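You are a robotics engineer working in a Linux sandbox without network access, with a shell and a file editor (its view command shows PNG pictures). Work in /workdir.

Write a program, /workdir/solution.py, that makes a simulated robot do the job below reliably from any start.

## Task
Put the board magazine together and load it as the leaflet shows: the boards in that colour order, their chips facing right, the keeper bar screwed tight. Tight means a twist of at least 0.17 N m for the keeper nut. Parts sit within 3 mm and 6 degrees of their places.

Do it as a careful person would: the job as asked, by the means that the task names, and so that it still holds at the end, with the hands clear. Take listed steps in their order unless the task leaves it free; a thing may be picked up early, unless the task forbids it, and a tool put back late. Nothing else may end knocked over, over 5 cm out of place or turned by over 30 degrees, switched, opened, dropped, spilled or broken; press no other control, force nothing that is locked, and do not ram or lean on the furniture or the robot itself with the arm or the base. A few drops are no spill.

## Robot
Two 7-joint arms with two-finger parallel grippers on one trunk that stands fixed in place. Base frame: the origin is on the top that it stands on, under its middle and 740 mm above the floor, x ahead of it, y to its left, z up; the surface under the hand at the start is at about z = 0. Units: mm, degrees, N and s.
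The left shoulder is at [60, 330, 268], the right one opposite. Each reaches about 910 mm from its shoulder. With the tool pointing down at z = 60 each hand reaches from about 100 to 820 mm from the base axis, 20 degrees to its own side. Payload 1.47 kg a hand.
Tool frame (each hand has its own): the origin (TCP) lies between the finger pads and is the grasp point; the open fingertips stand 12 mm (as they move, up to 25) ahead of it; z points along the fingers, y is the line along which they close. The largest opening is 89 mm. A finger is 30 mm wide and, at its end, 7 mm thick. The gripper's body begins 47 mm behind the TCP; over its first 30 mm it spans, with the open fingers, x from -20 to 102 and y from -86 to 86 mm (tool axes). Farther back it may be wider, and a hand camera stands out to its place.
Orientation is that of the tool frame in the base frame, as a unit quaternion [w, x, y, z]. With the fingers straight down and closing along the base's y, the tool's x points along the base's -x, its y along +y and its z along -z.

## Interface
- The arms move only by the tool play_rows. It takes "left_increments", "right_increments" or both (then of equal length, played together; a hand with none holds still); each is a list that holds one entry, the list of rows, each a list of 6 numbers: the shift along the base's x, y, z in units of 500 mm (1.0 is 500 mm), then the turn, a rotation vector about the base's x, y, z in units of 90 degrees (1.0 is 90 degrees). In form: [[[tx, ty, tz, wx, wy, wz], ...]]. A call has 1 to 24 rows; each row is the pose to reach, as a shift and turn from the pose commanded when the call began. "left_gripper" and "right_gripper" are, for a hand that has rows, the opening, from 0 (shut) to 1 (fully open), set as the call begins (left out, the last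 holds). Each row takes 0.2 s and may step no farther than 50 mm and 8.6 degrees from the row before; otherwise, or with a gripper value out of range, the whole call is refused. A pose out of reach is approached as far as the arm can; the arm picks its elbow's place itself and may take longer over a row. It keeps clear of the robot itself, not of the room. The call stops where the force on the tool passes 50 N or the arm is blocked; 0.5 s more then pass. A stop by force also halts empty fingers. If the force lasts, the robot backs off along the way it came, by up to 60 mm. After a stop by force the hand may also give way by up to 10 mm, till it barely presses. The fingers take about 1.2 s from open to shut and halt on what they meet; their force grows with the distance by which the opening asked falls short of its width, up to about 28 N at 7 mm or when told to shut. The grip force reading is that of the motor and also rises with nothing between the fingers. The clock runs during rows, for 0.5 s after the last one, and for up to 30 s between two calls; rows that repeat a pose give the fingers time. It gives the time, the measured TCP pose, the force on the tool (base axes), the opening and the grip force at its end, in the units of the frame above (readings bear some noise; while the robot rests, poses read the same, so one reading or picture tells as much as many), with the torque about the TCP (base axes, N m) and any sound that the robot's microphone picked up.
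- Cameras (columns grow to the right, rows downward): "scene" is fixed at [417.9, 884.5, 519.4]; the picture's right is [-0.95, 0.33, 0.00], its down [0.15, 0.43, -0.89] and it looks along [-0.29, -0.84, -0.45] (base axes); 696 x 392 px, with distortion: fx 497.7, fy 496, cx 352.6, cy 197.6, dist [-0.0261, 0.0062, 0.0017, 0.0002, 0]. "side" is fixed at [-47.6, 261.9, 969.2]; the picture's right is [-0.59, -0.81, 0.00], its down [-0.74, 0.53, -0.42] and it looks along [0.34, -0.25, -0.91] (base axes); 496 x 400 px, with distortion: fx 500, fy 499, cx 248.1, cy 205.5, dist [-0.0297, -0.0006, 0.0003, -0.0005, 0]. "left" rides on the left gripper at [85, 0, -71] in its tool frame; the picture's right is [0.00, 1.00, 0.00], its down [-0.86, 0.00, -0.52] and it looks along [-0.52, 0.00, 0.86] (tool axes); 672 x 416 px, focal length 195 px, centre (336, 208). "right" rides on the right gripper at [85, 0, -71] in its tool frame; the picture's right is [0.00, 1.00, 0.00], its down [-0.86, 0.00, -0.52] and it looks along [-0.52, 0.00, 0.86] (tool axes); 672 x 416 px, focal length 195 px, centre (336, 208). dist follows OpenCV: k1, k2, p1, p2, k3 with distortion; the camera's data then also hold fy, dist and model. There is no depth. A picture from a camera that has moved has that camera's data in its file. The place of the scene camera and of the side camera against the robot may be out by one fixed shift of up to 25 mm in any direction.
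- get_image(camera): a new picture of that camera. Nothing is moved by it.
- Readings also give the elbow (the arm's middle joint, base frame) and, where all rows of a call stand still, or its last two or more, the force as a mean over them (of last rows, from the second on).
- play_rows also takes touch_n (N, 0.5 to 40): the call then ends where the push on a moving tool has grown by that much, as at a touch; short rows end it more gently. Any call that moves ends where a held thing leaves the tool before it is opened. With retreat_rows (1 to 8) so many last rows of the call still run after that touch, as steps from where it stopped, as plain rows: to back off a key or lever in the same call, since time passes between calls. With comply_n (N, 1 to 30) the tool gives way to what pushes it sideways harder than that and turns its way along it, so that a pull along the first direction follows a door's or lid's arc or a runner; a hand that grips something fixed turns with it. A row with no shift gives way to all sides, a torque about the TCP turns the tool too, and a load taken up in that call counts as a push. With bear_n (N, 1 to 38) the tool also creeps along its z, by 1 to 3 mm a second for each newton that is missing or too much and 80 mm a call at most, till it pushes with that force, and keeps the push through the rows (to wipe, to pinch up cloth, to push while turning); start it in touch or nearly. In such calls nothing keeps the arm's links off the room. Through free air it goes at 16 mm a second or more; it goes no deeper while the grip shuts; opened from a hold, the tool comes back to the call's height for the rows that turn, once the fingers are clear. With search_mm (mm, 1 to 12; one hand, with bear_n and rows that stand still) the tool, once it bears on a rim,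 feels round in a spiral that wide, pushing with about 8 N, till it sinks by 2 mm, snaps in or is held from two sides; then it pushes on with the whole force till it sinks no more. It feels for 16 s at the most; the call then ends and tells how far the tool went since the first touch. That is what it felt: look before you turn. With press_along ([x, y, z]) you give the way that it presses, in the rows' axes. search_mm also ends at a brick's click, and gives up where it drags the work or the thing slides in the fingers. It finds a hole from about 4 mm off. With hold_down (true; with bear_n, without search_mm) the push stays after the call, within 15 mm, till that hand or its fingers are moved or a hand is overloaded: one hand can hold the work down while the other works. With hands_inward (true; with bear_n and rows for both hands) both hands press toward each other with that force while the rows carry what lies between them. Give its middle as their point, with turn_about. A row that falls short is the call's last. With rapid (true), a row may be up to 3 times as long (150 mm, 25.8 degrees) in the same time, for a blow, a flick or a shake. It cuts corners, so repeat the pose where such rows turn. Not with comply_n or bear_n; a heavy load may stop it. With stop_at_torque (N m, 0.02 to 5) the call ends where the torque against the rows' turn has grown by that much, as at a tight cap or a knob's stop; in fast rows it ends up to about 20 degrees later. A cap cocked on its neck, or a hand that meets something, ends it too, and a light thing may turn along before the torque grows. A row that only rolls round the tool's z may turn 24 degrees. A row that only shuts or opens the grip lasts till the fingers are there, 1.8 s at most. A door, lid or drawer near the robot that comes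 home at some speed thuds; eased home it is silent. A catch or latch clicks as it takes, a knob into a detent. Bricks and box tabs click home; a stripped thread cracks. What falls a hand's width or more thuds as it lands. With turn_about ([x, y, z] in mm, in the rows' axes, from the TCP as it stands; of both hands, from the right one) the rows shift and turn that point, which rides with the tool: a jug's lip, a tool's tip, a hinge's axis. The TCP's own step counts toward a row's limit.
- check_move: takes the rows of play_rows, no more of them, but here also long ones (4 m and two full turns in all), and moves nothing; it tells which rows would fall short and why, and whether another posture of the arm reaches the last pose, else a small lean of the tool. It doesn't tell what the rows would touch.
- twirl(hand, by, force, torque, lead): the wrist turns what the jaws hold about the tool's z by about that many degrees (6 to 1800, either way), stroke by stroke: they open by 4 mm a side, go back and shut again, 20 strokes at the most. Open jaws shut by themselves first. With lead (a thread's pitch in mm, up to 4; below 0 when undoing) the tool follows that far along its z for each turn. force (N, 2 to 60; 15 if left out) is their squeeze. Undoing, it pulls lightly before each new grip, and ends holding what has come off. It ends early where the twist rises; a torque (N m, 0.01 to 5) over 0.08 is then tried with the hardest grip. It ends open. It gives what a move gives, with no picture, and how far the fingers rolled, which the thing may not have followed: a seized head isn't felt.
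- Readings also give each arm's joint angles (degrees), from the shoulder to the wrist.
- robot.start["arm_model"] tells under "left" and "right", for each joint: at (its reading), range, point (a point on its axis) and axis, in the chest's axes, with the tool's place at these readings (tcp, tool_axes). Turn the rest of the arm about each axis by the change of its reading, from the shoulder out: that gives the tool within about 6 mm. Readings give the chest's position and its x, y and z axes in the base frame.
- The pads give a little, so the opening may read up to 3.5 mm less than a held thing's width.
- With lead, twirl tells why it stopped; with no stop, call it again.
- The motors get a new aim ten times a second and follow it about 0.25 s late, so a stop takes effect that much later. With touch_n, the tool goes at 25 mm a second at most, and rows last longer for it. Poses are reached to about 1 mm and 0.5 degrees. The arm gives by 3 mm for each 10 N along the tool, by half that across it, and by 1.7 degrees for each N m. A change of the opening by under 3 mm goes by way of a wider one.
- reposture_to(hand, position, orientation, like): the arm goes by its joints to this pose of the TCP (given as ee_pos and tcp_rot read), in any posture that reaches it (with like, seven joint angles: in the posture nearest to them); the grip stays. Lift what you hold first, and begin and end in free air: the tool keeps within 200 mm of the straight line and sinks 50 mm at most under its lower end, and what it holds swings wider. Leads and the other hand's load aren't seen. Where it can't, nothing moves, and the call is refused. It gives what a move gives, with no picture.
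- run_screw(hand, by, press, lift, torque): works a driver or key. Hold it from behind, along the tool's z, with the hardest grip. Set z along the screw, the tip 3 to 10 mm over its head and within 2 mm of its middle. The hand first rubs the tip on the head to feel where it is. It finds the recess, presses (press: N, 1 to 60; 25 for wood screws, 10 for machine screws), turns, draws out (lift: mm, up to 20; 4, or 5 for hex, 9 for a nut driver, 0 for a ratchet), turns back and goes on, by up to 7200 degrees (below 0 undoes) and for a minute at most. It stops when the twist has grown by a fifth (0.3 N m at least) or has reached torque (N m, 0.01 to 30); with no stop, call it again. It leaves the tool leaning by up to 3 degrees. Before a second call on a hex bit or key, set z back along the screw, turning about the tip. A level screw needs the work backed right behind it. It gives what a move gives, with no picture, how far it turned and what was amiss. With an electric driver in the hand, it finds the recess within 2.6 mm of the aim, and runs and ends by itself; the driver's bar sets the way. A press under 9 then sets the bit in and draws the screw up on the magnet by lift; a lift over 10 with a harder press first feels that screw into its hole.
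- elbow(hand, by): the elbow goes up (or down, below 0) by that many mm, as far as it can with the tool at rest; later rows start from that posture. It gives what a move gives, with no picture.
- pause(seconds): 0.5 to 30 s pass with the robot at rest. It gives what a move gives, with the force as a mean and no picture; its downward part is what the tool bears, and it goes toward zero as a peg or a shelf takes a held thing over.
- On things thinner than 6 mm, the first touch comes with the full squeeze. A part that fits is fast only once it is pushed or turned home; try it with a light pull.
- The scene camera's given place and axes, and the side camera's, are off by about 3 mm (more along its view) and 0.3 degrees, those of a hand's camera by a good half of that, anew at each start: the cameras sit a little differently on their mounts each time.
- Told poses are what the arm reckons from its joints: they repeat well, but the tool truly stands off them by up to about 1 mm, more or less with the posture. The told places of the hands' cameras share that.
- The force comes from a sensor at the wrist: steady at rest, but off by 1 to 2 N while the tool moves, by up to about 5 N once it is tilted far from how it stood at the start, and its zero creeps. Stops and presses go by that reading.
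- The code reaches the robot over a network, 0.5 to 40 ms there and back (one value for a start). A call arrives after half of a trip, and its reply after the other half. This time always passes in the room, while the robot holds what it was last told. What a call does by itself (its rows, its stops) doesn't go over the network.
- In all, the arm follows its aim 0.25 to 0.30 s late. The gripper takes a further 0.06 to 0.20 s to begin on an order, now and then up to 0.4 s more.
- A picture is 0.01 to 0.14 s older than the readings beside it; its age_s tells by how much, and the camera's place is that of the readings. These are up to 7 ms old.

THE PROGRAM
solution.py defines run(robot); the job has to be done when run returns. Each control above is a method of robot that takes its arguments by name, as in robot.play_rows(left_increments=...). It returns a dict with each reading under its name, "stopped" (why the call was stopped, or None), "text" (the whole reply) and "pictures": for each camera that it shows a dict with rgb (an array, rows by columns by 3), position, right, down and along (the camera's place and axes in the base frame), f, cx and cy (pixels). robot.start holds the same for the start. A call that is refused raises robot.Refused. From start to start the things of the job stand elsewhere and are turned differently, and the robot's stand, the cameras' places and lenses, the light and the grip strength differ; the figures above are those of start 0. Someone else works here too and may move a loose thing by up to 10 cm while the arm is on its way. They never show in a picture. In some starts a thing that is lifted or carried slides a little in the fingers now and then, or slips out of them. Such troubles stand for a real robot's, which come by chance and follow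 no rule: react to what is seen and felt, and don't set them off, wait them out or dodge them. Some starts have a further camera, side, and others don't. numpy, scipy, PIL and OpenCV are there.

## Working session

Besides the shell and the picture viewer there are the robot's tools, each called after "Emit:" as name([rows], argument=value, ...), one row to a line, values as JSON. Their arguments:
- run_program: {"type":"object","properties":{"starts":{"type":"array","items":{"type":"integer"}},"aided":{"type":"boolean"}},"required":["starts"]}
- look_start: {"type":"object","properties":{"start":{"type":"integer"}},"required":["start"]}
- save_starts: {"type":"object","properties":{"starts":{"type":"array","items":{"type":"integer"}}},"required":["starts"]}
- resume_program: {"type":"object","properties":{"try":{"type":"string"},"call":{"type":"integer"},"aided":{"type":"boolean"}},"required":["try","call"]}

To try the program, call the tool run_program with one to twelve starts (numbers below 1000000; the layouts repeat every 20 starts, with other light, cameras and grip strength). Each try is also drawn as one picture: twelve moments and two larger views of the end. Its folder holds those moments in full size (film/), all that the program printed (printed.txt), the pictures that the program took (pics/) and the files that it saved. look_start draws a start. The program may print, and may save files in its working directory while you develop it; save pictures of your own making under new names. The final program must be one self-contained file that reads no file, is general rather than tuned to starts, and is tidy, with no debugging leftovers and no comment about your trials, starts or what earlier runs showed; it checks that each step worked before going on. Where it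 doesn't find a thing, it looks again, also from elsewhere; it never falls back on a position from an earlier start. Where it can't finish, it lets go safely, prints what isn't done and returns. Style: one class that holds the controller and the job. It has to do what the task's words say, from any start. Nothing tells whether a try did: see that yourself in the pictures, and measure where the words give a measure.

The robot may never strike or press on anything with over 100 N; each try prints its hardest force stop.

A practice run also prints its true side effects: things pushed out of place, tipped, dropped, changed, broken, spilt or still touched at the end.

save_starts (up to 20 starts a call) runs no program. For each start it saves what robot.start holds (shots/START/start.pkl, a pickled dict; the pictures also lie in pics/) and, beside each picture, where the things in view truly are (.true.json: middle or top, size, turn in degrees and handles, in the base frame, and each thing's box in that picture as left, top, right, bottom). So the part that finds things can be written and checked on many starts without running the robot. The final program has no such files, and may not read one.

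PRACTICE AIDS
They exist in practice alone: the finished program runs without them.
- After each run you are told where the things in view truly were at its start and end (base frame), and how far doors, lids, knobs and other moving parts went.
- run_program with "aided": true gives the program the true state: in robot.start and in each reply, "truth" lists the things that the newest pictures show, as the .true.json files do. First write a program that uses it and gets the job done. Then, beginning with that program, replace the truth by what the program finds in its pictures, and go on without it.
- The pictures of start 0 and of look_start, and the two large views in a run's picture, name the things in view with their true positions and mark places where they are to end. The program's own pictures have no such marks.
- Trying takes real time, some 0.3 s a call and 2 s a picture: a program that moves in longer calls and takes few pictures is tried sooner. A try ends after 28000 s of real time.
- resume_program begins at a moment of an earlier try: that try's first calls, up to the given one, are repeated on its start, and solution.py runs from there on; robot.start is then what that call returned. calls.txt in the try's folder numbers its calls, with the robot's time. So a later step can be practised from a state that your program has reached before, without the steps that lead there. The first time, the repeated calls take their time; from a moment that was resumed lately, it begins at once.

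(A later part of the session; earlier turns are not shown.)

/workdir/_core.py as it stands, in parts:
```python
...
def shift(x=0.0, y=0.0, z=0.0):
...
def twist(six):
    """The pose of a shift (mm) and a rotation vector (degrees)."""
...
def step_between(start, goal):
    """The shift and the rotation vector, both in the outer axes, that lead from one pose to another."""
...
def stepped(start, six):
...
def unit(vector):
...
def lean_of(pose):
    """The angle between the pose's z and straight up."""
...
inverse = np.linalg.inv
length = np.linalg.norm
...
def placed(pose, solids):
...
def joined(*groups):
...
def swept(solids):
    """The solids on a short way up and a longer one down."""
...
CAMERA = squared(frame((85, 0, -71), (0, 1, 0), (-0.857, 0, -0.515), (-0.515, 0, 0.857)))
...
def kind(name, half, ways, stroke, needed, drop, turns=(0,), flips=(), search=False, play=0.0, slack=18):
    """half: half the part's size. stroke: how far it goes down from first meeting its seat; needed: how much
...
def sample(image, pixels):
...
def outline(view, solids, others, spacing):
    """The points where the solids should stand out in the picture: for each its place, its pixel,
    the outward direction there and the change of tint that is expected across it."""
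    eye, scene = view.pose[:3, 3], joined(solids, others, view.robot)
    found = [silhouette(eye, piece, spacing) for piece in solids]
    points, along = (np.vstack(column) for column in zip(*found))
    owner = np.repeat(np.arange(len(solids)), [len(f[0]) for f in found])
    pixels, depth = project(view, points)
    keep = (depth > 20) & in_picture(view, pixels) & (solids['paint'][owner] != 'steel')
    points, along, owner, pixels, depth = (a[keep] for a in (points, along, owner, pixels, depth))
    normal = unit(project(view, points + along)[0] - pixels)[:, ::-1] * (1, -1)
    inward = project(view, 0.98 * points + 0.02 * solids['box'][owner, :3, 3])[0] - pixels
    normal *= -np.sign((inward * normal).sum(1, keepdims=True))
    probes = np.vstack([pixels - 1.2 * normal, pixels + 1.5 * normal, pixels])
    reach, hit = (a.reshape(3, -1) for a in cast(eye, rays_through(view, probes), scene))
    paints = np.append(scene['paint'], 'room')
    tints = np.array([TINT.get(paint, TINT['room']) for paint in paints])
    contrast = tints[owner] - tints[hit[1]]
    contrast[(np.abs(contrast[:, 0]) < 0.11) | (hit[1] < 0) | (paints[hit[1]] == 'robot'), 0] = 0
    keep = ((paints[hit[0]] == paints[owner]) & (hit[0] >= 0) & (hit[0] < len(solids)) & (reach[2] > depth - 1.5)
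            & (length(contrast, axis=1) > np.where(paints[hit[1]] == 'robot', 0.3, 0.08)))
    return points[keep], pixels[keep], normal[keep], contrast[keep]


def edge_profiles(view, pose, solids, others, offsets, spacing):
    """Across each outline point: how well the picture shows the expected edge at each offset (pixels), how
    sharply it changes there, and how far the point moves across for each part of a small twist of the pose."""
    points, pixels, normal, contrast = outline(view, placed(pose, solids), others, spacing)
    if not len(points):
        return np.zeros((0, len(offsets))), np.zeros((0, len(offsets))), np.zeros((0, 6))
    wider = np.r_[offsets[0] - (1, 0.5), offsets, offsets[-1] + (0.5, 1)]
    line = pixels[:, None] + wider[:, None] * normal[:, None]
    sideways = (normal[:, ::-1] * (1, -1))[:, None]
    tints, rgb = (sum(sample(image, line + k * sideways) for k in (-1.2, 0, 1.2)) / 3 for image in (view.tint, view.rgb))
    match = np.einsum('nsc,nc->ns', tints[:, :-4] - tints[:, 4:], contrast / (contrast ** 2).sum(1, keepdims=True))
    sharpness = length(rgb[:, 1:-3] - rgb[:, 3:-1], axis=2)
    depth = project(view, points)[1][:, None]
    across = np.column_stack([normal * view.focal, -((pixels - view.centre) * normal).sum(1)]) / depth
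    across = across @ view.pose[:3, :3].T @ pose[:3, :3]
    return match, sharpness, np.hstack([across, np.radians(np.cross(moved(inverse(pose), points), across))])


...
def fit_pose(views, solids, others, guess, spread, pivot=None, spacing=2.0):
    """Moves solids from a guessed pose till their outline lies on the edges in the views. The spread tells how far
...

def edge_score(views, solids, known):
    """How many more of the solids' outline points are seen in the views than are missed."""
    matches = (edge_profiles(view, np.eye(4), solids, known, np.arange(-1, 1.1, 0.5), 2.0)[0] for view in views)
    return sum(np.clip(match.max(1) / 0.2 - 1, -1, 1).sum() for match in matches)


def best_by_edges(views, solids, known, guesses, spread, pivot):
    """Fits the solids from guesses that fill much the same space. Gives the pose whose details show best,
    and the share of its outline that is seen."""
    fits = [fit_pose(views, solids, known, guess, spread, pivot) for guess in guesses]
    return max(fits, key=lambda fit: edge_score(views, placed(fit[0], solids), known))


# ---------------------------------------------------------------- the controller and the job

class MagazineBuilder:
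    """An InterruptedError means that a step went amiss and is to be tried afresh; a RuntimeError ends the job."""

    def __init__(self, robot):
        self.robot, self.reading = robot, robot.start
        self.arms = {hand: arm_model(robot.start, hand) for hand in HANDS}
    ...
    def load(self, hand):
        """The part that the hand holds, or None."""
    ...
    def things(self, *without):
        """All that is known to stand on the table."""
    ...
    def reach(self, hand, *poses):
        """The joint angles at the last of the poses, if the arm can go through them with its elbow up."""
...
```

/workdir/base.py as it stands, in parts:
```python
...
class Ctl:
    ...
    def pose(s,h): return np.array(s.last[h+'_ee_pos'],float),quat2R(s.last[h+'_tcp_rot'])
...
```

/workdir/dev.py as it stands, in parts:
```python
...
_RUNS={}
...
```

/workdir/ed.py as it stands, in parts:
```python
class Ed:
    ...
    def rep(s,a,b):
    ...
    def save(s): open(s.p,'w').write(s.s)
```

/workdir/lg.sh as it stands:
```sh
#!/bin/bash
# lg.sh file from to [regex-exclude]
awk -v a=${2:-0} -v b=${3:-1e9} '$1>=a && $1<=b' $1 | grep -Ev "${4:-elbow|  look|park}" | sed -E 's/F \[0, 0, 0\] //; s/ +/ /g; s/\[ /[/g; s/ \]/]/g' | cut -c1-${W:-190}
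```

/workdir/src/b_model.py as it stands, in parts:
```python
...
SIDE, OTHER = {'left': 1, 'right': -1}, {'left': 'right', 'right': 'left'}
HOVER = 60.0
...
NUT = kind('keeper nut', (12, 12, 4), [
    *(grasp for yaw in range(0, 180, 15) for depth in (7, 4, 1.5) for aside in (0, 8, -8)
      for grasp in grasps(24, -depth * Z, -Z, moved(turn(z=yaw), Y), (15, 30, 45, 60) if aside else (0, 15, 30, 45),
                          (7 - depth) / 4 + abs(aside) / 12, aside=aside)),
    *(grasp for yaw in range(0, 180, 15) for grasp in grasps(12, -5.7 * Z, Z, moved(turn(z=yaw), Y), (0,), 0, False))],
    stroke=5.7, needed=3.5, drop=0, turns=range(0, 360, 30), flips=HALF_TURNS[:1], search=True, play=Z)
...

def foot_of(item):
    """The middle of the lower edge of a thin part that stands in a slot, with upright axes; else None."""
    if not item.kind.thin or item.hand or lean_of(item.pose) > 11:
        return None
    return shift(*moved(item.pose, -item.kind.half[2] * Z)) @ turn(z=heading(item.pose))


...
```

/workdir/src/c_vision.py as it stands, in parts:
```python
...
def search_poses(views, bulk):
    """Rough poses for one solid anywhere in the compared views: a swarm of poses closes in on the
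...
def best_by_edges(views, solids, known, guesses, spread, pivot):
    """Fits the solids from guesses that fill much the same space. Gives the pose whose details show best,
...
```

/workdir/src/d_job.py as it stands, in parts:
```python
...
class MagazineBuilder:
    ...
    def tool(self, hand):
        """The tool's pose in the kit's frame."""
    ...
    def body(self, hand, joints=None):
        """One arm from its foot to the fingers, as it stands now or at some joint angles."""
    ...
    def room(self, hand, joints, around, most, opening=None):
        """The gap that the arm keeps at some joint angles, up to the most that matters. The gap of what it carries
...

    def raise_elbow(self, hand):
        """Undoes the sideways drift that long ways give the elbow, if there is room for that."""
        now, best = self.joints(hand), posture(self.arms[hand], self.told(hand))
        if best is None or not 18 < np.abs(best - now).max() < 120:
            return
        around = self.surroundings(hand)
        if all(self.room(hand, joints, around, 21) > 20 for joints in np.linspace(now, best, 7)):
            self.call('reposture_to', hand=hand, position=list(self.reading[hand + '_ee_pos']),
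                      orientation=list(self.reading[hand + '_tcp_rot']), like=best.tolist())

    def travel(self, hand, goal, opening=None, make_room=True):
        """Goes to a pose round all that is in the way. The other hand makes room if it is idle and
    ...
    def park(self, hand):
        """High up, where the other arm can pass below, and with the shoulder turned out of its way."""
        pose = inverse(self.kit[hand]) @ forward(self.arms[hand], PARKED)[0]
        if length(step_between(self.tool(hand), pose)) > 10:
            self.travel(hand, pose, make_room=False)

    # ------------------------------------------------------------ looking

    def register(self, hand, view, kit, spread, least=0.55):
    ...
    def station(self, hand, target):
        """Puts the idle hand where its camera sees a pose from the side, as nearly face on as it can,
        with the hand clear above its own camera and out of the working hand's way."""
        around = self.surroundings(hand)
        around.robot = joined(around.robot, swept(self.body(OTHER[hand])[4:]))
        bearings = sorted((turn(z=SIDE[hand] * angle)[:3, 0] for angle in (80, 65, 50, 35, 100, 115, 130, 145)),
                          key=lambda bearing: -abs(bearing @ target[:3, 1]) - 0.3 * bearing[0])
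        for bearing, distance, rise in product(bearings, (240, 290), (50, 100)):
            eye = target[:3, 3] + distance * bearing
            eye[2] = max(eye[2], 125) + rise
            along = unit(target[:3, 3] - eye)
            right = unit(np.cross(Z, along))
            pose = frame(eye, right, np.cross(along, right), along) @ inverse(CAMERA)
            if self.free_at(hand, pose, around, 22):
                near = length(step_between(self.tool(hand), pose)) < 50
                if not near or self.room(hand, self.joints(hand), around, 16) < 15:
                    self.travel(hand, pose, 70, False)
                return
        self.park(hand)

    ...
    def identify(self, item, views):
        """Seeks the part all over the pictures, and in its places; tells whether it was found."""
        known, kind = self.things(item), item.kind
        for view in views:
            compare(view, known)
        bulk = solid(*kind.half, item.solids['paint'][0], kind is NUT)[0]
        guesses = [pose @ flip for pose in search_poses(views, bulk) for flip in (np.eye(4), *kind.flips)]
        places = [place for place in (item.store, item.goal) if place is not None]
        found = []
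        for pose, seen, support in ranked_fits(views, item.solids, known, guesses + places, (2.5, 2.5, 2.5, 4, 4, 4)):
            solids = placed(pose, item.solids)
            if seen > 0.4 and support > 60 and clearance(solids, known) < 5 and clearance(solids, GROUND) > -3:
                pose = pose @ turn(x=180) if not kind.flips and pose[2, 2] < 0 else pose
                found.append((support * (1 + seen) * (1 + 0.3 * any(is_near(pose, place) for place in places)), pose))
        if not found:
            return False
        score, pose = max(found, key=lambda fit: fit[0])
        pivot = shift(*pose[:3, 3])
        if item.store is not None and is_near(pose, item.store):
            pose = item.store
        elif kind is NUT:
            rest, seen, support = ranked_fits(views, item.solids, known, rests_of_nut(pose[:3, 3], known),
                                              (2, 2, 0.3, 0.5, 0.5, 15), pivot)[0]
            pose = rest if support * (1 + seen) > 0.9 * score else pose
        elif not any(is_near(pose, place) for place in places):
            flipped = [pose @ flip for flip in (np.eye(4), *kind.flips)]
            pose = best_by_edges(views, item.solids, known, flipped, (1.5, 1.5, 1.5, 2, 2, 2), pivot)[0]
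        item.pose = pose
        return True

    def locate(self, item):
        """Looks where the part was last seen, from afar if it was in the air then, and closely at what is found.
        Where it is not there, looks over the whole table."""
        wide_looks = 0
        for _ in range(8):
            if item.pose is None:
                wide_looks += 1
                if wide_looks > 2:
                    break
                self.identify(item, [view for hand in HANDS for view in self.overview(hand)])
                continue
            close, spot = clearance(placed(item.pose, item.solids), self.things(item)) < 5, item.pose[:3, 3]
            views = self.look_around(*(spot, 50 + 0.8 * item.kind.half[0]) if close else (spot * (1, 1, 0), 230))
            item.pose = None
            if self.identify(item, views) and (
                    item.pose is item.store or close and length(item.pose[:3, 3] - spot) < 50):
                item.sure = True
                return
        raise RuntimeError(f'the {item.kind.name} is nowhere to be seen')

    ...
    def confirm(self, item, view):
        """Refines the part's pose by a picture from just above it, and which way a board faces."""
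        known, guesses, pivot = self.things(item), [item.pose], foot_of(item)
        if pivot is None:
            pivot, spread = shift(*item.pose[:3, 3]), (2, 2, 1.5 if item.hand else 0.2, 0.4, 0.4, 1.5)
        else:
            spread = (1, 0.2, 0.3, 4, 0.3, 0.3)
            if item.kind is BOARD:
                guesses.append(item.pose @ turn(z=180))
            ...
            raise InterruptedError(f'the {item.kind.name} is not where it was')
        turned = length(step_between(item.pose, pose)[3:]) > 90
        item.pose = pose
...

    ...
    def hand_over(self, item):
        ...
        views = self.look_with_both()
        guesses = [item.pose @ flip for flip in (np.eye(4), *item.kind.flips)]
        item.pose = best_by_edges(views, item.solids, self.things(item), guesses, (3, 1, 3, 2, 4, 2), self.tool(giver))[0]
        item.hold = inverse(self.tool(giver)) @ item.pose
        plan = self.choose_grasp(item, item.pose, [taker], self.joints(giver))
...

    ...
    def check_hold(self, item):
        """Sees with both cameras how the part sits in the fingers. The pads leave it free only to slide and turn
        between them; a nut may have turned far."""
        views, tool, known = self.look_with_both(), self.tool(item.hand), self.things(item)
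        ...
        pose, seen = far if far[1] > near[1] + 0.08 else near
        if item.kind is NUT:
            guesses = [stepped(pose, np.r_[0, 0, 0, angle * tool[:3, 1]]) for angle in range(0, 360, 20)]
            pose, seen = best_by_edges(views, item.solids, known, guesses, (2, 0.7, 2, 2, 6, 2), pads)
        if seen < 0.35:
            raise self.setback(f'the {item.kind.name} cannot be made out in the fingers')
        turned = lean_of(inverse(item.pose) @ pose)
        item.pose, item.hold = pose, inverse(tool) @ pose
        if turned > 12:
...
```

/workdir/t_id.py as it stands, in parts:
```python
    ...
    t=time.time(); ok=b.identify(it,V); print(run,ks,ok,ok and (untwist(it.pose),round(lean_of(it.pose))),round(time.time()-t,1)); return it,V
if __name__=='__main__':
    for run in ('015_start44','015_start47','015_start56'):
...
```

View /workdir/v/a.png

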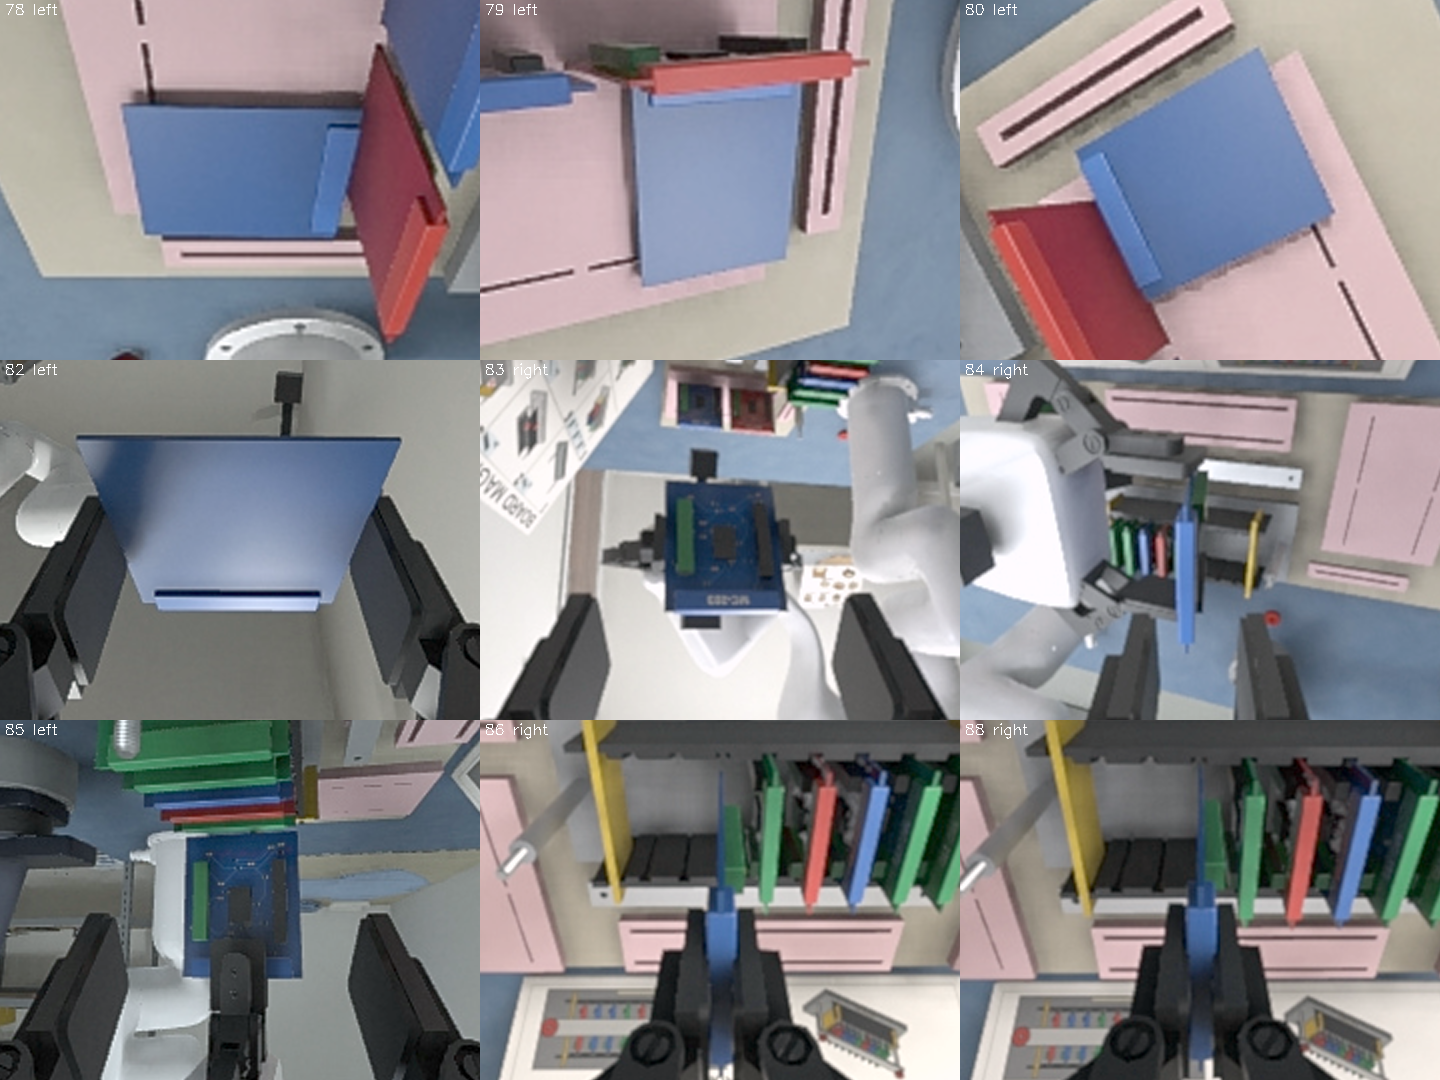

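```bash
cd /workdir && cat ed.py && python3 - <<'E'
from ed import Ed
e=Ed('src/c_vision.py')
e.rep('''    """The points where the solids should stand out in the picture: for each its place, its pixel,
    the outward direction there and the change of tint that is expected across it."""''','''    """The points of the solids' outlines that are in sight: for each its place, its pixel, the outward direction
    there and the change of tint that is expected across it, which is zero where a paint meets its like."""''')
e.rep('''    keep = ((paints[hit[0]] == paints[owner]) & (hit[0] >= 0) & (hit[0] < len(solids)) & (reach[2] > depth - 1.5)
            & (length(contrast, axis=1) > np.where(paints[hit[1]] == 'robot', 0.3, 0.08)))
''','''    distinct = length(contrast, axis=1) > np.where(paints[hit[1]] == 'robot', 0.3, 0.08)
    crease = (hit[1] >= 0) & (hit[1] < len(solids)) & (paints[hit[1]] == paints[owner])
    keep = ((paints[hit[0]] == paints[owner]) & (hit[0] >= 0) & (hit[0] < len(solids)) & (reach[2] > depth - 1.5)
            & (distinct | crease))
''')
e.rep('''    points, pixels, normal, contrast = outline(view, placed(pose, solids), others, spacing)
    if not len(points):
        return np.zeros((0, len(offsets))), np.zeros((0, len(offsets))), np.zeros((0, 6))
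    wider = np.r_[offsets[0] - (1, 0.5), offsets, offsets[-1] + (0.5, 1)]
    line = pixels[:, None] + wider[:, None] * normal[:, None]
    sideways = (normal[:, ::-1] * (1, -1))[:, None]
    tints, rgb = (sum(sample(image, line + k * sideways) for k in (-1.2, 0, 1.2)) / 3 for image in (view.tint, view.rgb))
''','''    found = outline(view, placed(pose, solids), others, spacing)
    points, pixels, normal, contrast = (column[found[3].any(1)] for column in found)
    if not len(points):
        return np.zeros((0, len(offsets))), np.zeros((0, len(offsets))), np.zeros((0, 6))
    tints, rgb = (profiles(image, pixels, normal, offsets) for image in (view.tint, view.rgb))
''')
e.rep('''def edge_profiles(''','''def profiles(image, pixels, normal, offsets):
    """The image along short lines across an outline: at the offsets, and at two more half pixels on either side."""
    wider = np.r_[offsets[0] - (1, 0.5), offsets, offsets[-1] + (0.5, 1)]
    line = pixels[:, None] + wider[:, None] * normal[:, None]
    sideways = (normal[:, ::-1] * (1, -1))[:, None]
    return sum(sample(image, line + k * sideways) for k in (-1.2, 0, 1.2)) / 3


def edge_profiles(''')
i=e.s.index('def edge_score'); j=e.s.index('def best_by_edges')
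e.s=e.s[:i]+'''def edge_score(views, solids, known):
    """How well the details of the solids show: an outline point counts for them where the picture changes as
    expected and against them where it does not; a crease within one paint counts where it shows."""
    total = 0.0
    for view in views:
        _, pixels, normal, contrast = outline(view, solids, known, 2.0)
        if len(pixels):
            tints = profiles(view.tint, pixels, normal, np.arange(-1, 1.1, 0.5))
            change, size = tints[:, :-4] - tints[:, 4:], length(contrast, axis=1)
            along = np.einsum('nsc,nc->ns', change, unit(contrast))
            match = (along - STRICT * length(change - along[..., None] * unit(contrast)[:, None], axis=2)).max(1)
            total += np.clip(match[size > 0] / size[size > 0] / THR - 1, -1, 1).sum()
            total += np.clip(np.abs(change[size == 0, :, 0]).max(1) / CRE - 1, 0, 1).sum()
    return total


STRICT, THR, CRE = 0.5, 0.15, 0.02


'''+e.s[j:]
e.save()
E
cat > t_flip.py <<'E'
from dev import *
import _core, re, glob
# all in-hand view pairs of thin parts near the magazine: the believed pose is right (but for 016_start60 part 6)
def cases():
    for run in sorted(glob.glob('runs/016_*')):
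        run=run[5:]; load(run,0); D=_RUNS[run]; done=set()
        for k in range(len(D)-1):
            a,b=D[k],D[k+1]
            if a['t']!=b['t'] and abs(a['t']-b['t'])>0.3 or a['hand']==b['hand']: continue
            for i,p in enumerate(a['parts']):
                if p[3] and i<12:
                    key=(i,p[2][2,3]>250)
                    if key not in done: done.add(key); yield run,k,i
from dev import _RUNS
C=[]
for run,k,i in cases():
    V=[load(run,k),load(run,k+1)]; p=V[0].parts[i]; known=things(V[0],i)
    F=[fit_pose(V,p.solids,known,p.pose@f,(3,1,3,1,3,1))[0] for f in (np.eye(4),*p.kind.flips)]
    C.append((run,k,i,F))
    _RUNS.pop('x',None)
pickle.dump(C,open('m/flips.pkl','wb')); print(len(C))
E
time python3 t_flip.py
cat > t_flip2.py <<'E'
from dev import *
import _core
C=pickle.load(open('m/flips.pkl','rb'))
PAR=[eval(a) for a in sys.argv[1:]]; out={p:[] for p in PAR}
for run,k,i,F in C:
    V=[load(run,k),load(run,k+1)]; p=V[0].parts[i]; known=things(V[0],i)
    for par in PAR:
        _core.STRICT,_core.THR,_core.CRE=par
        S=np.array([edge_score(V,placed(f,p.solids),known) for f in F]); out[par].append((p.kind.name,p.colour,run,k,i,S[0]-S[1:]))
for par in PAR:
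    print(par)
    for key in sorted({(o[0],o[1] or '') for o in out[par]}):
        R=[o for o in out[par] if (o[0],o[1] or '')==key]; M=np.array([o[5] for o in R])
        print('  ',key,len(R),'min',M.min(0).round(),'10%',np.percentile(M,10,axis=0).round(),'med',np.median(M,0).round(),[(o[2][-2:],o[3],o[5].round().astype(int).tolist()) for o in R if o[5].min()<10][:5])
E
python3 t_flip2.py 0,.2,9 .5,.15,9 .5,.15,.02 .8,.1,.02
```

```text
class Ed:
    def __init__(s,p): s.p='/workdir/'+p; s.s=open(s.p).read()
    def rep(s,a,b):
        assert s.s.count(a)==1,(s.s.count(a),a); s.s=s.s.replace(a,b); return s
    def span(s,a,b,new):
        i=s.s.index(a); j=s.s.index(b,i+1); s.s=s.s[:i]+new+s.s[j:]; return s
    def save(s): open(s.p,'w').write(s.s)
98
(0, 0.2, 9)
   ('board', 'blue') 26 min [  59.  102. -147.] 10% [145. 122.  44.] med [198. 178.  93.] [('60', 85, [59, 152, -147])]
   ('board', 'green') 24 min [67. 93. 13.] 10% [96. 99. 27.] med [217. 119. 103.] []
   ('board', 'red') 16 min [112.  72.  27.] 10% [136.  88.  45.] med [262. 112. 138.] []
   ('end plate', '') 16 min [-13.] 10% [-8.] med [79.] [('60', 26, [-2]), ('69', 22, [-12]), ('74', 22, [-4]), ('75', 22, [-13])]
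   ('wall', '') 16 min [355.   4. 332.] 10% [379.  22. 346.] med [421.  60. 390.] [('62', 15, [374, 4, 366])]
(0.5, 0.15, 9)
   ('board', 'blue') 26 min [ 113.  123. -180.] 10% [166. 150.  55.] med [221. 251. 115.] [('60', 85, [113, 170, -180])]
   ('board', 'green') 24 min [84. 90. 12.] 10% [100. 104.  34.] med [211. 120.  97.] []
   ('board', 'red') 16 min [133. 103.  53.] 10% [150. 109.  67.] med [283. 128. 159.] []
   ('end plate', '') 16 min [-14.] 10% [-7.] med [79.] [('60', 26, [-3]), ('69', 22, [-9]), ('74', 22, [-5]), ('75', 22, [-14])]
   ('wall', '') 16 min [370.  -1. 362.] 10% [395.  20. 368.] med [441.  60. 396.] [('62', 15, [405, -1, 399])]
(0.5, 0.15, 0.02)
   ('board', 'blue') 26 min [ 108.  106. -175.] 10% [157. 144.  54.] med [227. 253. 120.] [('60', 85, [108, 168, -175])]
   ('board', 'green') 24 min [166. 101. 104.] 10% [181. 125. 111.] med [233. 167. 134.] []
   ('board', 'red') 16 min [121.  94.  56.] 10% [145. 105.  68.] med [275. 127. 160.] []
   ('end plate', '') 16 min [16.] 10% [25.] med [77.] []
   ('wall', '') 16 min [398.   1. 363.] 10% [458.  30. 373.] med [498.  95. 450.] [('62', 15, [447, 1, 394])]
(0.8, 0.1, 0.02)
   ('board', 'blue') 26 min [ 129.  124. -193.] 10% [210. 149.  95.] med [268. 313. 165.] [('60', 85, [129, 165, -193])]
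   ('board', 'green') 24 min [190.  96. 106.] 10% [200. 120. 113.] med [243. 173. 140.] []
   ('board', 'red') 16 min [150. 114.  95.] 10% [172. 120. 109.] med [282. 143. 176.] []
   ('end plate', '') 16 min [17.] 10% [25.] med [77.] []
   ('wall', '') 16 min [389.  -2. 366.] 10% [441.  28. 376.] med [494.  92. 425.] [('62', 15, [444, -2, 395])]
real	1m32.839s
user	1m52.623s
sys	0m1.398s
```

```bash
cd /workdir && sed -i 's/STRICT, THR, CRE = .*/STRICT, THR, CRE = 0.8, 0.1, 0.02/' src/c_vision.py && W=200 ./lg.sh runs/016_start74/log.txt 315 600 "xxx" | grep -E "look|likel|take|HAND|LOC|locate|HOME|!!" | cut -c1-150 | head -60; cat > t_flip3.py <<'E'
from dev import *
def t(run,ks,i,pose=None,sp=(1.5,1.5,1.5,2,2,2)):
    V=[load(run,k) for k in ks]; p=V[0].parts[i]; known=things(V[0],i); pose=p.pose if pose is None else twist(pose)
    F=[fit_pose(V,p.solids,known,pose@f,sp,shift(*pose[:3,3])) for f in (np.eye(4),*p.kind.flips)]
    print(run,ks,np.round([edge_score(V,placed(f[0],p.solids),known) for f in F]),np.round([f[1] for f in F],2))
if __name__=='__main__':
    P=[25.7,247.5,27.7,89.2,-1.1,-0.8]
    t('016_start60',(75,76,77),6,P); t('016_start60',(78,79,80),6,P); t('016_start60',(81,),6,P); t('016_start60',(82,83),6); t('016_start60',(84,),6)
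E
python3 t_flip3.py
```

```text
 315.4 38 !! call the board slipped out
 315.4 38 LOCATE board11
 320.5 38 !! park the right arm did not get there: it fell short
 320.5 38 LOCATE board11
 338.2 39 look 43 r True [45.1 -97. 358.2] kit [233.68 119.81 0.21 0.08 -0.12 -0.13]
 345.8 40 look 44 r True [88.9 -259.4 203.5] kit [234.26 121.23 0.85 -0.07 -0.02 -0.25]
 361.2 40 look 45 r True [-97.9 -52.9 292.] kit [234.96 120.31 0.93 0.09 -0.04 -0.04]
 361.2 44 likeliest 3 14 [124.1 -182.8 22.5 -105.6 0.8 -0.9] lean 106 0.83 6201
 361.2 44 likeliest 3 14 [124.1 -182.8 22.5 -105.6 0.9 -0.9] lean 106 0.82 6200
 382.1 45 look 46 l True [198.3 -138.5 261.4] kit [232.7 118.78 0.29 0.14 -0.14 0.13]
 389.9 46 look 47 l True [22.5 -268.4 239.] kit [233.5 118.02 -0.59 -0.06 -0.19 0.08]
 402.4 46 look 48 r True [83.2 -109.7 259.8] kit [235.14 120.13 0.89 0.06 -0.05 -0.14]
 402.4 51 likeliest 3 14 [124.1 -182.6 22.9 -104.3 0.9 -0.5] lean 104 0.81 4607
 402.4 51 likeliest 3 14 [124.1 -182.6 22.8 -104.5 0.9 -0.7] lean 105 0.81 4608
 402.4 51 locate gave None [124.1 -182.6 22.9 -104.3 0.9 -0.5]
 402.4 52 take board11 right cost 49.4 op 88.8 w 72 tip [0. 1.5 14.] z [-0.1 -4.9 -8.7] x [-0.1 -8.7 4.9]
 417.3 52 look 49 r True [126. -172.9 187.3] kit [233.72 120.94 0.25 0. -0.3 -0.09]
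 417.3 52 likeliest 1 1 [124.3 -183. 22.6 -104.5 1. -0.8] lean 104 0.83 3669
 424.7 52 HAND_OVER board11
 465.0 190 LOCATE board11
 471.1 190 look 50 r True [243. -482.6 201.2] kit [233.79 121.03 1.31 0.23 -0.05 -0.24]
 477.6 191 look 51 r True [57.3 -667.5 198.6] kit [234.93 122.83 -0.13 -0.02 0.04 -0.19]
 491.2 191 look 52 r True [126.5 -407.2 254.4] kit [235.42 120.09 -0.55 0.04 0.01 -0.11]
 491.2 195 likeliest 3 14 [58.9 -483.5 2. -87.4 0.8 0.8] lean 87 0.82 3225
 491.2 195 likeliest 3 14 [59. -483.4 1.7 -0.7 -124.2 -129.6] lean 88 0.86 2700
 491.2 195 locate gave None [58.9 -483.5 2. -87.4 0.8 0.8]
 491.2 196 take board11 right cost 47.6 op 88.8 w 72 tip [0. 1.5 14.] z [-0.2 0.5 -10.] x [-0. -10. -0.5]
 505.8 196 look 53 r True [61.6 -562.3 142.] kit [235.05 121.73 -0.49 -0.11 -0.03 -0.22]
 505.8 196 likeliest 1 1 [59.4 -483.4 2.3 -87.7 0.1 1.] lean 88 0.71 431
 513.3 196 HAND_OVER board11
 530.7 200 look 54 l True [187. 93.4 381.7] kit [232.5 118.98 -0.36 -0.01 -0.01 0.18]
 530.7 201 look 55 r False [145.7 -227. 260.3] kit [235.05 121.73 -0.49 -0.11 -0.03 -0.22]
 530.7 202 likeliest 2 4 [145.6 -142. 329.3 -0. 0.1 -0.2] lean 0 0.73 -8100
 530.7 202 likeliest 2 4 [146.4 -143.4 331.4 179.7 -1.2 -0.5] lean 180 0.38 -10975
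 530.7 203 take board11 left cost 15.1 op 25 w 7 tip [0. 0. 25.] z [-0. -0. -10.] x [-10. 0. 0.]
 547.9 203 look 56 l True [60.3 -142.6 511.1] kit [233.19 118.07 -0.45 -0.16 -0.06 0.14]
 547.9 204 likeliest 1 1 [146.5 -139.8 329.2 0.2 0.2 -0.6] lean 0 0.73 -335
 547.9 204 !! take the board is not where it was
 547.9 204 HAND_OVER board11
 569.2 207 look 57 l True [248.4 75.9 381.3] kit [231.07 118.73 -1.39 -0.02 -0.13 0.17]
 569.2 207 look 58 r True [182.5 -243.7 319.7] kit [232.76 119.81 1.07 -0.12 0.01 -0.09]
 569.2 209 likeliest 2 4 [147.3 -140.6 330.3 -31.4 -29.7 7.6] lean 43 0.71 -7701
 569.2 209 likeliest 2 4 [146.5 -142.1 331.3 -9. 145.2 -40.4] lean 138 0.57 -9764
 569.2 209 take board11 left cost 15.3 op 25 w 7 tip [0. 0. 25.] z [5. -4.6 -7.3] x [8.6 2.6 4.4]
 579.5 210 look 59 l True [126.7 -35.9 498.] kit [233.36 118.21 0.13 -0.18 -0.06 0.17]
 579.5 210 likeliest 1 1 [146.2 -141.4 330.3 -31.4 -29.7 7.] lean 43 0.71 197
016_start60 (75, 76, 77) [252.  26. 214.  51.] [0.93 0.44 0.84 0.49]
016_start60 (78, 79, 80) [429. -80. 398. -71.] [0.92 0.44 0.91 0.45]
016_start60 (81,) [176.  34. 184.  18.] [0.87 0.43 0.84 0.46]
016_start60 (82, 83) [304.   0. 128.  25.] [0.81 0.48 0.71 0.56]
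016_start60 (84,) [ 44. -16. -47. 120.] [0.54 0.35 0.19 0.72]
```

```bash
cd /workdir && python3 - <<'E'
from ed import Ed
e=Ed('src/c_vision.py')
e.rep("along - STRICT * length(change - along[..., None] * unit(contrast)[:, None], axis=2)).max(1)","along - 0.8 * length(change - along[..., None] * unit(contrast)[:, None], axis=2)).max(1)")
e.rep("/ size[size > 0] / THR - 1","/ size[size > 0] / 0.1 - 1").rep("/ CRE - 1","/ 0.02 - 1").rep('''STRICT, THR, CRE = 0.8, 0.1, 0.02


''','')
e.save()
e=Ed('src/d_job.py')
e.rep('''    def raise_elbow(self, hand):
        """Undoes the sideways drift that long ways give the elbow, if there is room for that."""''','''    def raise_elbow(self, hand, least=18):
        """Undoes the sideways drift that long ways give the elbow, if it is that large and there is room."""''')
e.rep("not 18 < np.abs","not least < np.abs")
e.rep('''            self.travel(hand, pose, make_room=False)

''','''            self.travel(hand, pose, make_room=False)
        self.raise_elbow(hand, 3)

''')
e.rep('''        around.robot = joined(around.robot, swept(self.body(OTHER[hand])[4:]))
''','''        working = self.body(OTHER[hand])[4:]
        backed_off = placed(shift(*-HOVER * self.tool(OTHER[hand])[:3, 2] - 30 * Z), working)
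        around.robot = joined(around.robot, swept(working), backed_off)
''')
e.rep('''                item.sure = True
                return
        raise RuntimeError(f'the {item.kind.name} is nowhere''','''                item.sure, item.store = True, item.store if item.pose is item.store else None
                return
        raise RuntimeError(f'the {item.kind.name} is nowhere''')
e.rep('''        between them; a nut may have turned far."""''','''        between them. A nut may have turned far, and a part that had gone astray may be the other way round."""''')
e.rep('''        if item.kind is NUT:
            guesses = [stepped(pose, np.r_[0, 0, 0, angle * tool[:3, 1]]) for angle in range(0, 360, 20)]
            pose, seen = best_by_edges(views, item.solids, known, guesses, (2, 0.7, 2, 2, 6, 2), pads)
''','''        if item.kind is NUT:
            guesses = [stepped(pose, np.r_[0, 0, 0, angle * tool[:3, 1]]) for angle in range(0, 360, 20)]
            pose, seen = best_by_edges(views, item.solids, known, guesses, (2, 0.7, 2, 2, 6, 2), pads)
        elif item.store is None:
            pose, seen = best_by_edges(views, item.solids, known, flips_of(item.kind, pose),
                                       (1.5, 0.7, 1.5, tilt, 1.5, tilt), pads)
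''')
e.rep("turned = lean_of(inverse(item.pose) @ pose)","turned = length(step_between(item.pose, pose)[3:])")
e.rep("guesses = [pose @ flip for pose in search_poses(views, bulk) for flip in (np.eye(4), *kind.flips)]","guesses = [guess for pose in search_poses(views, bulk) for guess in flips_of(kind, pose)]")
e.rep('''            flipped = [pose @ flip for flip in (np.eye(4), *kind.flips)]
            pose = best_by_edges(views, item.solids, known, flipped, (1.5, 1.5, 1.5, 2, 2, 2), pivot)[0]''','''            pose = best_by_edges(views, item.solids, known, flips_of(kind, pose), (1.5, 1.5, 1.5, 2, 2, 2), pivot)[0]''')
e.rep('''        guesses = [item.pose @ flip for flip in (np.eye(4), *item.kind.flips)]
        item.pose = best_by_edges(views, item.solids, self.things(item), guesses, (3, 1, 3, 2, 4, 2), self.tool(giver))[0]
''','''        item.pose = best_by_edges(views, item.solids, self.things(item), flips_of(item.kind, item.pose),
                                  (3, 1, 3, 2, 4, 2), self.tool(giver))[0]
''')
e.save()
e=Ed('src/b_model.py')
e.rep('''def foot_of(item):''','''def flips_of(of_kind, pose):
    """The pose, and those in which such a part looks much the same."""
    return [pose, *(pose @ flip for flip in of_kind.flips)]


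def foot_of(item):''')
e.save()
E
W=220 ./lg.sh runs/016_start66/log.txt 1149 1400 "xxx" | grep -E "look|likel|take|HAND|LOC|locate|HOME|!!|fit|lower" | cut -c1-150 | head -70
```

```text
 1149.9 100 look 131 l True [-183.2 -189. 220.1] kit [282.77 19.58 -0.01 0.06 0.11 -0.08]
 1149.9 102 likeliest 3 7 [-110.5 -332.2 9.7 0.5 -7.6 110.1] lean 7 0.86 638
 1149.9 102 likeliest 3 7 [-110.5 -332.3 9.7 -13.4 -11.6 93.5] lean 16 0.81 633
 1149.9 102 locate gave None [-110.5 -332.2 9.7 0.5 -7.6 110.1]
 1149.9 119 take nut13 left cost 6.6 op 42 w 24 tip [0. 0. -4.] z [-1.5 -0.5 -9.9] x [8. 5.8 -1.6]
 1182.6 120 look 132 l True [-11. -260.4 137.5] kit [284.16 19.11 -0.93 0.15 0.16 -0.06]
 1182.6 120 likeliest 1 1 [-111.2 -331.6 10.3 0.5 -7.5 110.2] lean 6 0.75 345
 1193.4 120 !! call the keeper nut slipped out
 1193.4 120 LOCATE nut13
 1206.7 121 look 133 r True [74.9 -80.5 349.8] kit [284.18 20.29 0.25 0.03 -0.11 -0.13]
 1214.2 121 look 134 r True [1.1 -208.5 260.] kit [283.92 20.24 0.12 0.07 -0.07 -0.11]
 1226.1 122 look 135 r True [-73.9 -80.9 258.4] kit [283.96 20.23 0.22 0.01 -0.07 -0.1]
 1226.1 125 likeliest 3 7 [5.7 -163.4 18.8 8.4 0.5 -36.1] lean 8 0.76 558
 1226.1 125 likeliest 3 7 [5.5 -163.4 18.4 -13.6 -17.4 32.7] lean 22 0.75 559
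 1226.1 125 locate gave None [5.7 -163.4 18.8 8.4 0.5 -36.1]
 1226.1 127 take nut13 right cost 7.6 op 42 w 24 tip [-4.9 4.9 2.5] z [-0.5 6.1 -7.9] x [1.5 -7.8 -6.1]
 1244.7 127 look 136 r True [28.4 -304. 110.8] kit [284.08 18.92 0.06 -0.11 -0.36 -0.01]
 1244.7 128 likeliest 1 1 [6.1 -165.7 18.5 8.3 0.5 -36.1] lean 8 0.53 130
 1263.6 128 look 137 l True [199.3 14.1 197.] kit [282.93 19.04 -1.23 -0.1 0.07 -0.08]
 1263.6 128 look 138 r True [111.2 -152.3 214.4] kit [283.74 19.79 0.17 0.03 -0.22 -0.04]
 1263.6 128 fit <genexpr> 2 0.27 moved [-0.8 0.4 3. -0.1 0.3 0.2] at [-0.3 -123.8 175.1 -0.5 0.1 30.4]
 1263.6 128 fit <genexpr> 2 0.48 moved [-1.1 0.9 3.5 4.2 4.3 0.1] at [-0.9 -123.5 175.7 2.6 5.1 30.2]
 1265.3 129 look 139 l True [199.1 14. 196.8] kit [282.94 19.1 -1.16 -0.1 0.07 -0.08]
 1265.3 129 look 140 r True [107. -151.8 206.2] kit [284.68 19.51 0.35 0.08 -0.21 -0.23]
 1265.3 129 fit <genexpr> 2 0.52 moved [-0.5 0.2 -0.4 -0.1 -0.2 -0.] at [-1.5 -123.6 156.3 -0. 0. 30.1]
 1265.3 129 fit <genexpr> 2 0.5 moved [-2. 1.3 -1.3 -0.1 0.1 0.] at [-3.4 -123.4 155.4 -0.1 0.3 30.1]
 1266.8 129 look 141 l True [199.2 14. 196.7] kit [283.01 19.13 -0.99 -0.09 0.07 -0.07]
 1266.8 129 look 142 r True [108.5 -151.6 202.7] kit [284.4 19.46 0.4 0.08 -0.2 -0.22]
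 1266.8 129 fit <genexpr> 2 0.45 moved [0. -0.4 0.2 -0.2 0.2 0.1] at [0.5 -123.5 153. -0.3 0.1 30.2]
 1266.8 130 fit <genexpr> 2 0.43 moved [2.3 -2.4 1.5 -1.5 -1.1 0.1] at [3.5 -124.1 154.4 -1.2 -1.5 30.2]
 1268.3 130 lower drop 0 hold change [-2.1 1.1 3. 3.8 4.2 0.2]
 1284.6 130 lowered True [-1. 10.4 0.7 1.7 0.2 -0.4]
 1287.1 130 look 143 l True [199.4 14. 196.8] kit [282.82 19.02 -1.17 -0.1 0.06 -0.05]
 1287.1 130 look 144 r True [130.5 -153.5 245.] kit [284.16 19.82 0.38 0.07 -0.12 -0.15]
 1287.1 130 fit inspect 2 0.22 moved [0.7 -0.2 -2.8 0. 0.6 -0.] at [0.7 -123.4 138.2 -0.1 0.6 30.]
 1287.1 130 LOCATE nut13
 1297.6 131 fit register 1 0.67 moved [1.1 0.6 -0.5 0. -0. 0.] at [1.1 0.6 -0.5 0. -0. 0.]
 1297.6 131 look 145 l True [85.4 -122.9 261.8] kit [283.87 19.6 -0.53 0.03 -0.01 -0.02]
 1302.6 131 look 146 l True [1.3 -209.9 262.2] kit [283.61 19.4 -0.73 0.07 -0.06 -0.08]
 1310.2 132 look 147 l True [-73.6 -81.1 262.3] kit [282.83 19.69 -0.43 0.09 -0.07 0.01]
 1310.2 134 likeliest 3 7 [1.9 -110.2 136.6 -21. -22.8 -40.8] lean 30 0.86 1204
 1310.2 134 likeliest 3 7 [1.9 -110.3 136.6 -28.1 -5.9 36.] lean 28 0.83 1190
 1310.2 134 locate gave None [1.9 -110.2 136.6 -21. -22.8 -40.8]
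 1310.2 137 take nut13 right cost 3.5 op 42 w 24 tip [0. 0. -7.] z [1.5 -2.2 -9.6] x [-3. 9.2 -2.6]
 1333.9 137 look 148 r True [-46.1 -1.8 256.5] kit [283.88 20.61 0.73 0.07 -0.03 -0.06]
 1333.9 138 likeliest 1 1 [1.9 -110.8 136.9 -21. -22.8 -40.8] lean 30 0.97 291
 1352.8 138 look 149 l True [40.1 112.7 196.6] kit [283.22 20.46 -0.01 -0.02 0.05 -0.09]
 1352.8 138 look 150 r True [-0.1 -65. 277.6] kit [284.07 20.69 0.26 -0. -0.01 -0.15]
 1352.8 139 fit <genexpr> 2 0.79 moved [-0.8 -0.1 0.1 -0.6 -0.7 0.] at [-0.2 -122.7 171.9 -1.1 -0.2 -59.6]
 1352.8 139 fit <genexpr> 2 0.82 moved [-0.7 -0.1 0.1 -1.6 -2.6 0.] at [-0.2 -122.7 171.9 -3.1 -1.4 -59.6]
 1354.5 139 look 151 l True [40. 112.7 196.7] kit [283.23 20.45 -0.11 -0.02 0.07 -0.11]
 1354.5 139 look 152 r True [0.1 -67.8 263.5] kit [283.82 20.82 0.5 0.01 -0.06 -0.13]
 1354.5 139 fit <genexpr> 2 0.79 moved [0.2 -0.3 -0.3 -0.3 -0.6 -0.] at [0.5 -123.8 156.2 -0.3 -0.5 -60.1]
 1354.5 139 fit <genexpr> 2 0.79 moved [0.3 -0.4 -0.5 -0.8 -1.5 -0.] at [0.5 -123.9 156.1 -1.2 -1.1 -60.2]
 1356.1 139 lower drop 0 hold change [-0.9 -0.2 -0.1 -0.9 -1.3 0.]
 1358.3 139 lowered True [0. -0.6 -0.7 0. -0.1 -0.1]
 1361.0 139 look 153 l True [40.2 112.4 196.5] kit [283.11 20.8 0.07 -0.01 0.03 -0.11]
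 1361.0 140 look 154 r True [-0.2 -85.5 305.6] kit [284.04 20.77 0.24 0.07 -0.1 -0.13]
 1361.0 140 fit inspect 2 0.79 moved [0.6 0.2 -0.6 0.2 0.1 -0.] at [0.5 -123.9 140.4 0.2 0. -60.]
 1361.0 140 HOME nut13 [0. 0. -0.6] 0.0
 1374.4 140 look 155 l True [85.5 -121.3 293.7] kit [283.75 18.87 -0.52 0.08 -0.17 0.01]
```

```bash
cd /workdir && cat > t_hold.py <<'E'
from dev import *
import glob
from dev import _RUNS
for run in sorted(glob.glob('runs/016_*')):
    run=run[5:]; load(run,0); D=_RUNS[run]
    for k in range(len(D)-1):
        a,b=D[k],D[k+1]
        if abs(a['t']-b['t'])>0.3 or a['hand']==b['hand']: continue
        for i,p in enumerate(a['parts']):
            if p[3] and i>12:
                V=[load(run,k),load(run,k+1)]; it=V[0].parts[i]; known=things(V[0],i); own=[v for v in V if v.hand==p[3]][0]
                tool=own.pose@inverse(CAMERA); pads=tool@shift(z=15)
                near,far=(fit_pose(V,it.solids,known,it.pose,(f,.7,f,1,f,1),pads) for f in (1.5,6)); pose,seen=far if far[1]>near[1]+.08 else near
                F=[fit_pose(V,it.solids,known,stepped(pose,np.r_[0,0,0,an*tool[:3,1]]),(2,.7,2,2,6,2),pads) for an in range(0,360,20)]
                S=np.array([edge_score(V,placed(f[0],it.solids),known) for f in F]); j=S.argmax()
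                print(run[-2:],k,i,'lean',round(lean_of(F[j][0])),'seen',round(seen,2),round(F[j][1],2),F[j][0][:3,3],S.round().astype(int))
    del _RUNS[run]
E
python3 t_hold.py | cut -c1-190 | sed -E 's/ +/ /g'
```

```text
60 120 14 lean 9 seen 0.89 0.94 [ 2.79 121.34 173.67] [126 121 85 57 53 43 55 40 56 54 49 40 24 3 18 34 32 128]
60 122 14 lean 8 seen 0.91 0.93 [ 0.28 123.63 156.66] [121 114 86 70 67 30 51 35 47 47 40 35 25 13 16 17 23 117]
60 124 14 lean 5 seen 0.8 0.83 [ 0.29 123.24 152.57] [126 118 77 54 65 44 40 45 53 74 45 30 27 18 16 23 14 127]
60 135 13 lean 16 seen 0.94 0.98 [ 0.97 -119.52 173.09] [115 114 106 91 55 49 43 73 53 52 51 57 57 36 29 43 61 113]
60 137 13 lean 6 seen 0.95 0.97 [ 0.58 -123.98 156.69] [115 116 87 90 56 44 39 59 58 48 47 55 56 60 18 27 46 113]
62 108 13 lean 2 seen 0.83 0.82 [ -0.15 122.86 169.97] [109 110 104 49 50 48 57 74 88 88 84 72 66 62 60 68 66 110]
62 110 13 lean 3 seen 0.81 0.81 [ -0.52 124.48 157.2 ] [103 104 107 55 60 56 42 80 86 85 77 75 70 67 61 60 106 104]
62 129 14 lean 2 seen 0.82 0.95 [ 0.85 -124.49 173.36] [103 103 105 65 69 69 63 80 87 76 75 66 41 37 29 16 86 103]
62 131 14 lean 1 seen 0.78 0.75 [ -0.58 -124.58 156.02] [97 99 97 61 65 52 56 84 94 79 83 81 46 41 11 11 70 96]
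64 102 13 lean 111 seen 0.85 0.67 [ 5.94 120.93 176.36] [105 107 91 72 85 91 111 89 87 72 72 66 63 63 50 49 56 99]
64 104 13 lean 1 seen 0.76 0.75 [ -1.16 123.01 154.7 ] [ 94 100 91 51 84 92 88 90 84 87 72 60 55 50 49 50 54 51]
64 114 13 lean 158 seen 0.78 0.69 [ -3. 121.75 168.14] [ 99 96 88 46 61 58 84 71 103 90 79 51 72 70 73 98 91 100]
64 116 13 lean 3 seen 0.82 0.8 [ -0.29 123.52 156.59] [102 101 98 30 59 67 94 97 98 85 79 63 64 76 74 99 79 104]
64 127 14 lean 3 seen 0.61 0.78 [ 5.87 -127.08 172.11] [95 96 80 53 52 45 41 29 49 40 44 43 58 12 1 20 22 90]
64 129 14 lean 4 seen 0.73 0.74 [ -0.6 -122.92 157.91] [95 94 89 78 66 48 59 40 54 52 50 31 61 20 22 33 34 95]
66 120 14 lean 6 seen 0.86 0.83 [ -1.96 122.35 169.09] [112 106 108 43 46 55 67 97 106 84 74 58 64 66 65 65 64 113]
66 122 14 lean 156 seen 0.92 0.61 [ -1.1 121.82 153.96] [110 110 108 39 48 53 65 113 122 91 79 39 57 66 67 70 63 113]
66 137 13 lean 128 seen 0.61 0.64 [ -2.08 -123.17 173.07] [53 39 72 69 54 44 44 47 60 53 39 82 90 89 19 21 12 56]
66 139 13 lean 48 seen 0.57 0.72 [ -1.58 -123.21 155.06] [59 58 79 72 47 37 35 38 54 28 38 62 78 28 21 11 17 60]
66 141 13 lean 48 seen 0.6 0.7 [ 0.29 -123.08 151.74] [62 67 73 65 50 56 33 49 46 61 53 70 59 28 19 17 19 53]
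66 149 13 lean 6 seen 0.81 0.81 [ -0.25 -123.05 171.48] [119 108 110 57 54 61 61 58 91 70 90 77 29 30 27 27 32 122]
66 151 13 lean 3 seen 0.85 0.85 [ 0.36 -123.94 155.92] [110 110 111 58 72 70 76 63 94 72 74 71 10 39 35 31 38 122]
69 108 13 lean 168 seen 0.67 0.65 [ -2.34 122.93 169.95] [100 97 104 92 77 82 77 72 99 87 112 100 65 44 42 32 39 98]
69 110 13 lean 168 seen 0.67 0.65 [ -2.26 121.5 153.51] [ 92 96 92 88 76 83 76 70 106 98 117 106 72 46 49 35 40 90]
69 121 14 lean 3 seen 0.84 0.88 [ -0.38 -123.89 172.18] [101 100 100 46 46 53 56 86 87 72 72 62 47 52 53 55 77 100]
69 123 14 lean 6 seen 0.83 0.9 [ 1.56 -123.48 155.05] [ 99 95 98 57 53 60 68 96 91 72 68 58 64 62 66 61 97 100]
72 104 14 lean 2 seen 0.79 0.79 [ -1.09 123.71 169.24] [115 115 89 87 58 47 29 37 83 85 93 41 45 27 24 17 17 113]
72 106 14 lean 1 seen 0.82 0.83 [ -0.83 124.72 155.87] [110 109 80 79 76 59 26 37 83 84 84 38 36 38 19 18 12 110]
72 117 13 lean 4 seen 0.85 0.89 [ -0.45 -124.11 172.05] [104 102 99 40 41 38 47 68 63 62 62 34 55 53 53 52 53 104]
72 119 13 lean 9 seen 0.93 0.84 [ 1.09 -124.44 155.42] [ 96 98 98 45 47 49 48 100 94 89 64 55 56 56 53 60 101 96]
74 119 14 lean 33 seen 0.52 0.84 [ -2.6 122.98 173.75] [ 66 121 122 123 87 92 53 45 68 66 85 67 68 48 68 22 7 49]
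74 121 14 lean 33 seen 0.59 0.83 [ -1.18 121.62 158.13] [122 125 125 87 89 50 49 55 66 87 61 68 50 51 23 17 18 66]
74 123 14 lean 18 seen 0.93 0.95 [ 2.69 127.56 151.15] [132 133 73 70 42 24 30 38 65 64 64 48 40 15 13 12 25 129]
74 134 13 lean 10 seen 0.88 0.89 [ 0.56 -122.55 171.72] [131 131 131 79 80 52 79 93 115 105 105 108 105 103 103 86 82 98]
74 136 13 lean 7 seen 0.89 0.88 [ 0.24 -123.44 157.39] [132 132 81 94 94 59 83 97 106 108 113 119 114 113 79 82 98 131]
75 104 13 lean 4 seen 0.82 0.87 [ 1.08 122.21 172.7 ] [114 119 115 54 55 55 44 88 91 78 80 63 67 69 68 60 55 119]
75 106 13 lean 3 seen 0.9 0.9 [ -0.17 124.37 156.92] [114 118 120 53 56 52 48 84 99 96 81 80 70 69 73 61 106 115]
75 117 14 lean 1 seen 0.88 0.88 [ -1.36 -120.98 173.75] [119 115 54 51 34 27 27 61 61 45 42 62 62 30 40 46 58 119]
75 119 14 lean 2 seen 0.9 0.88 [ -0.37 -123.98 157.02] [121 124 49 54 41 41 55 71 81 58 46 72 71 36 54 44 90 119]
```

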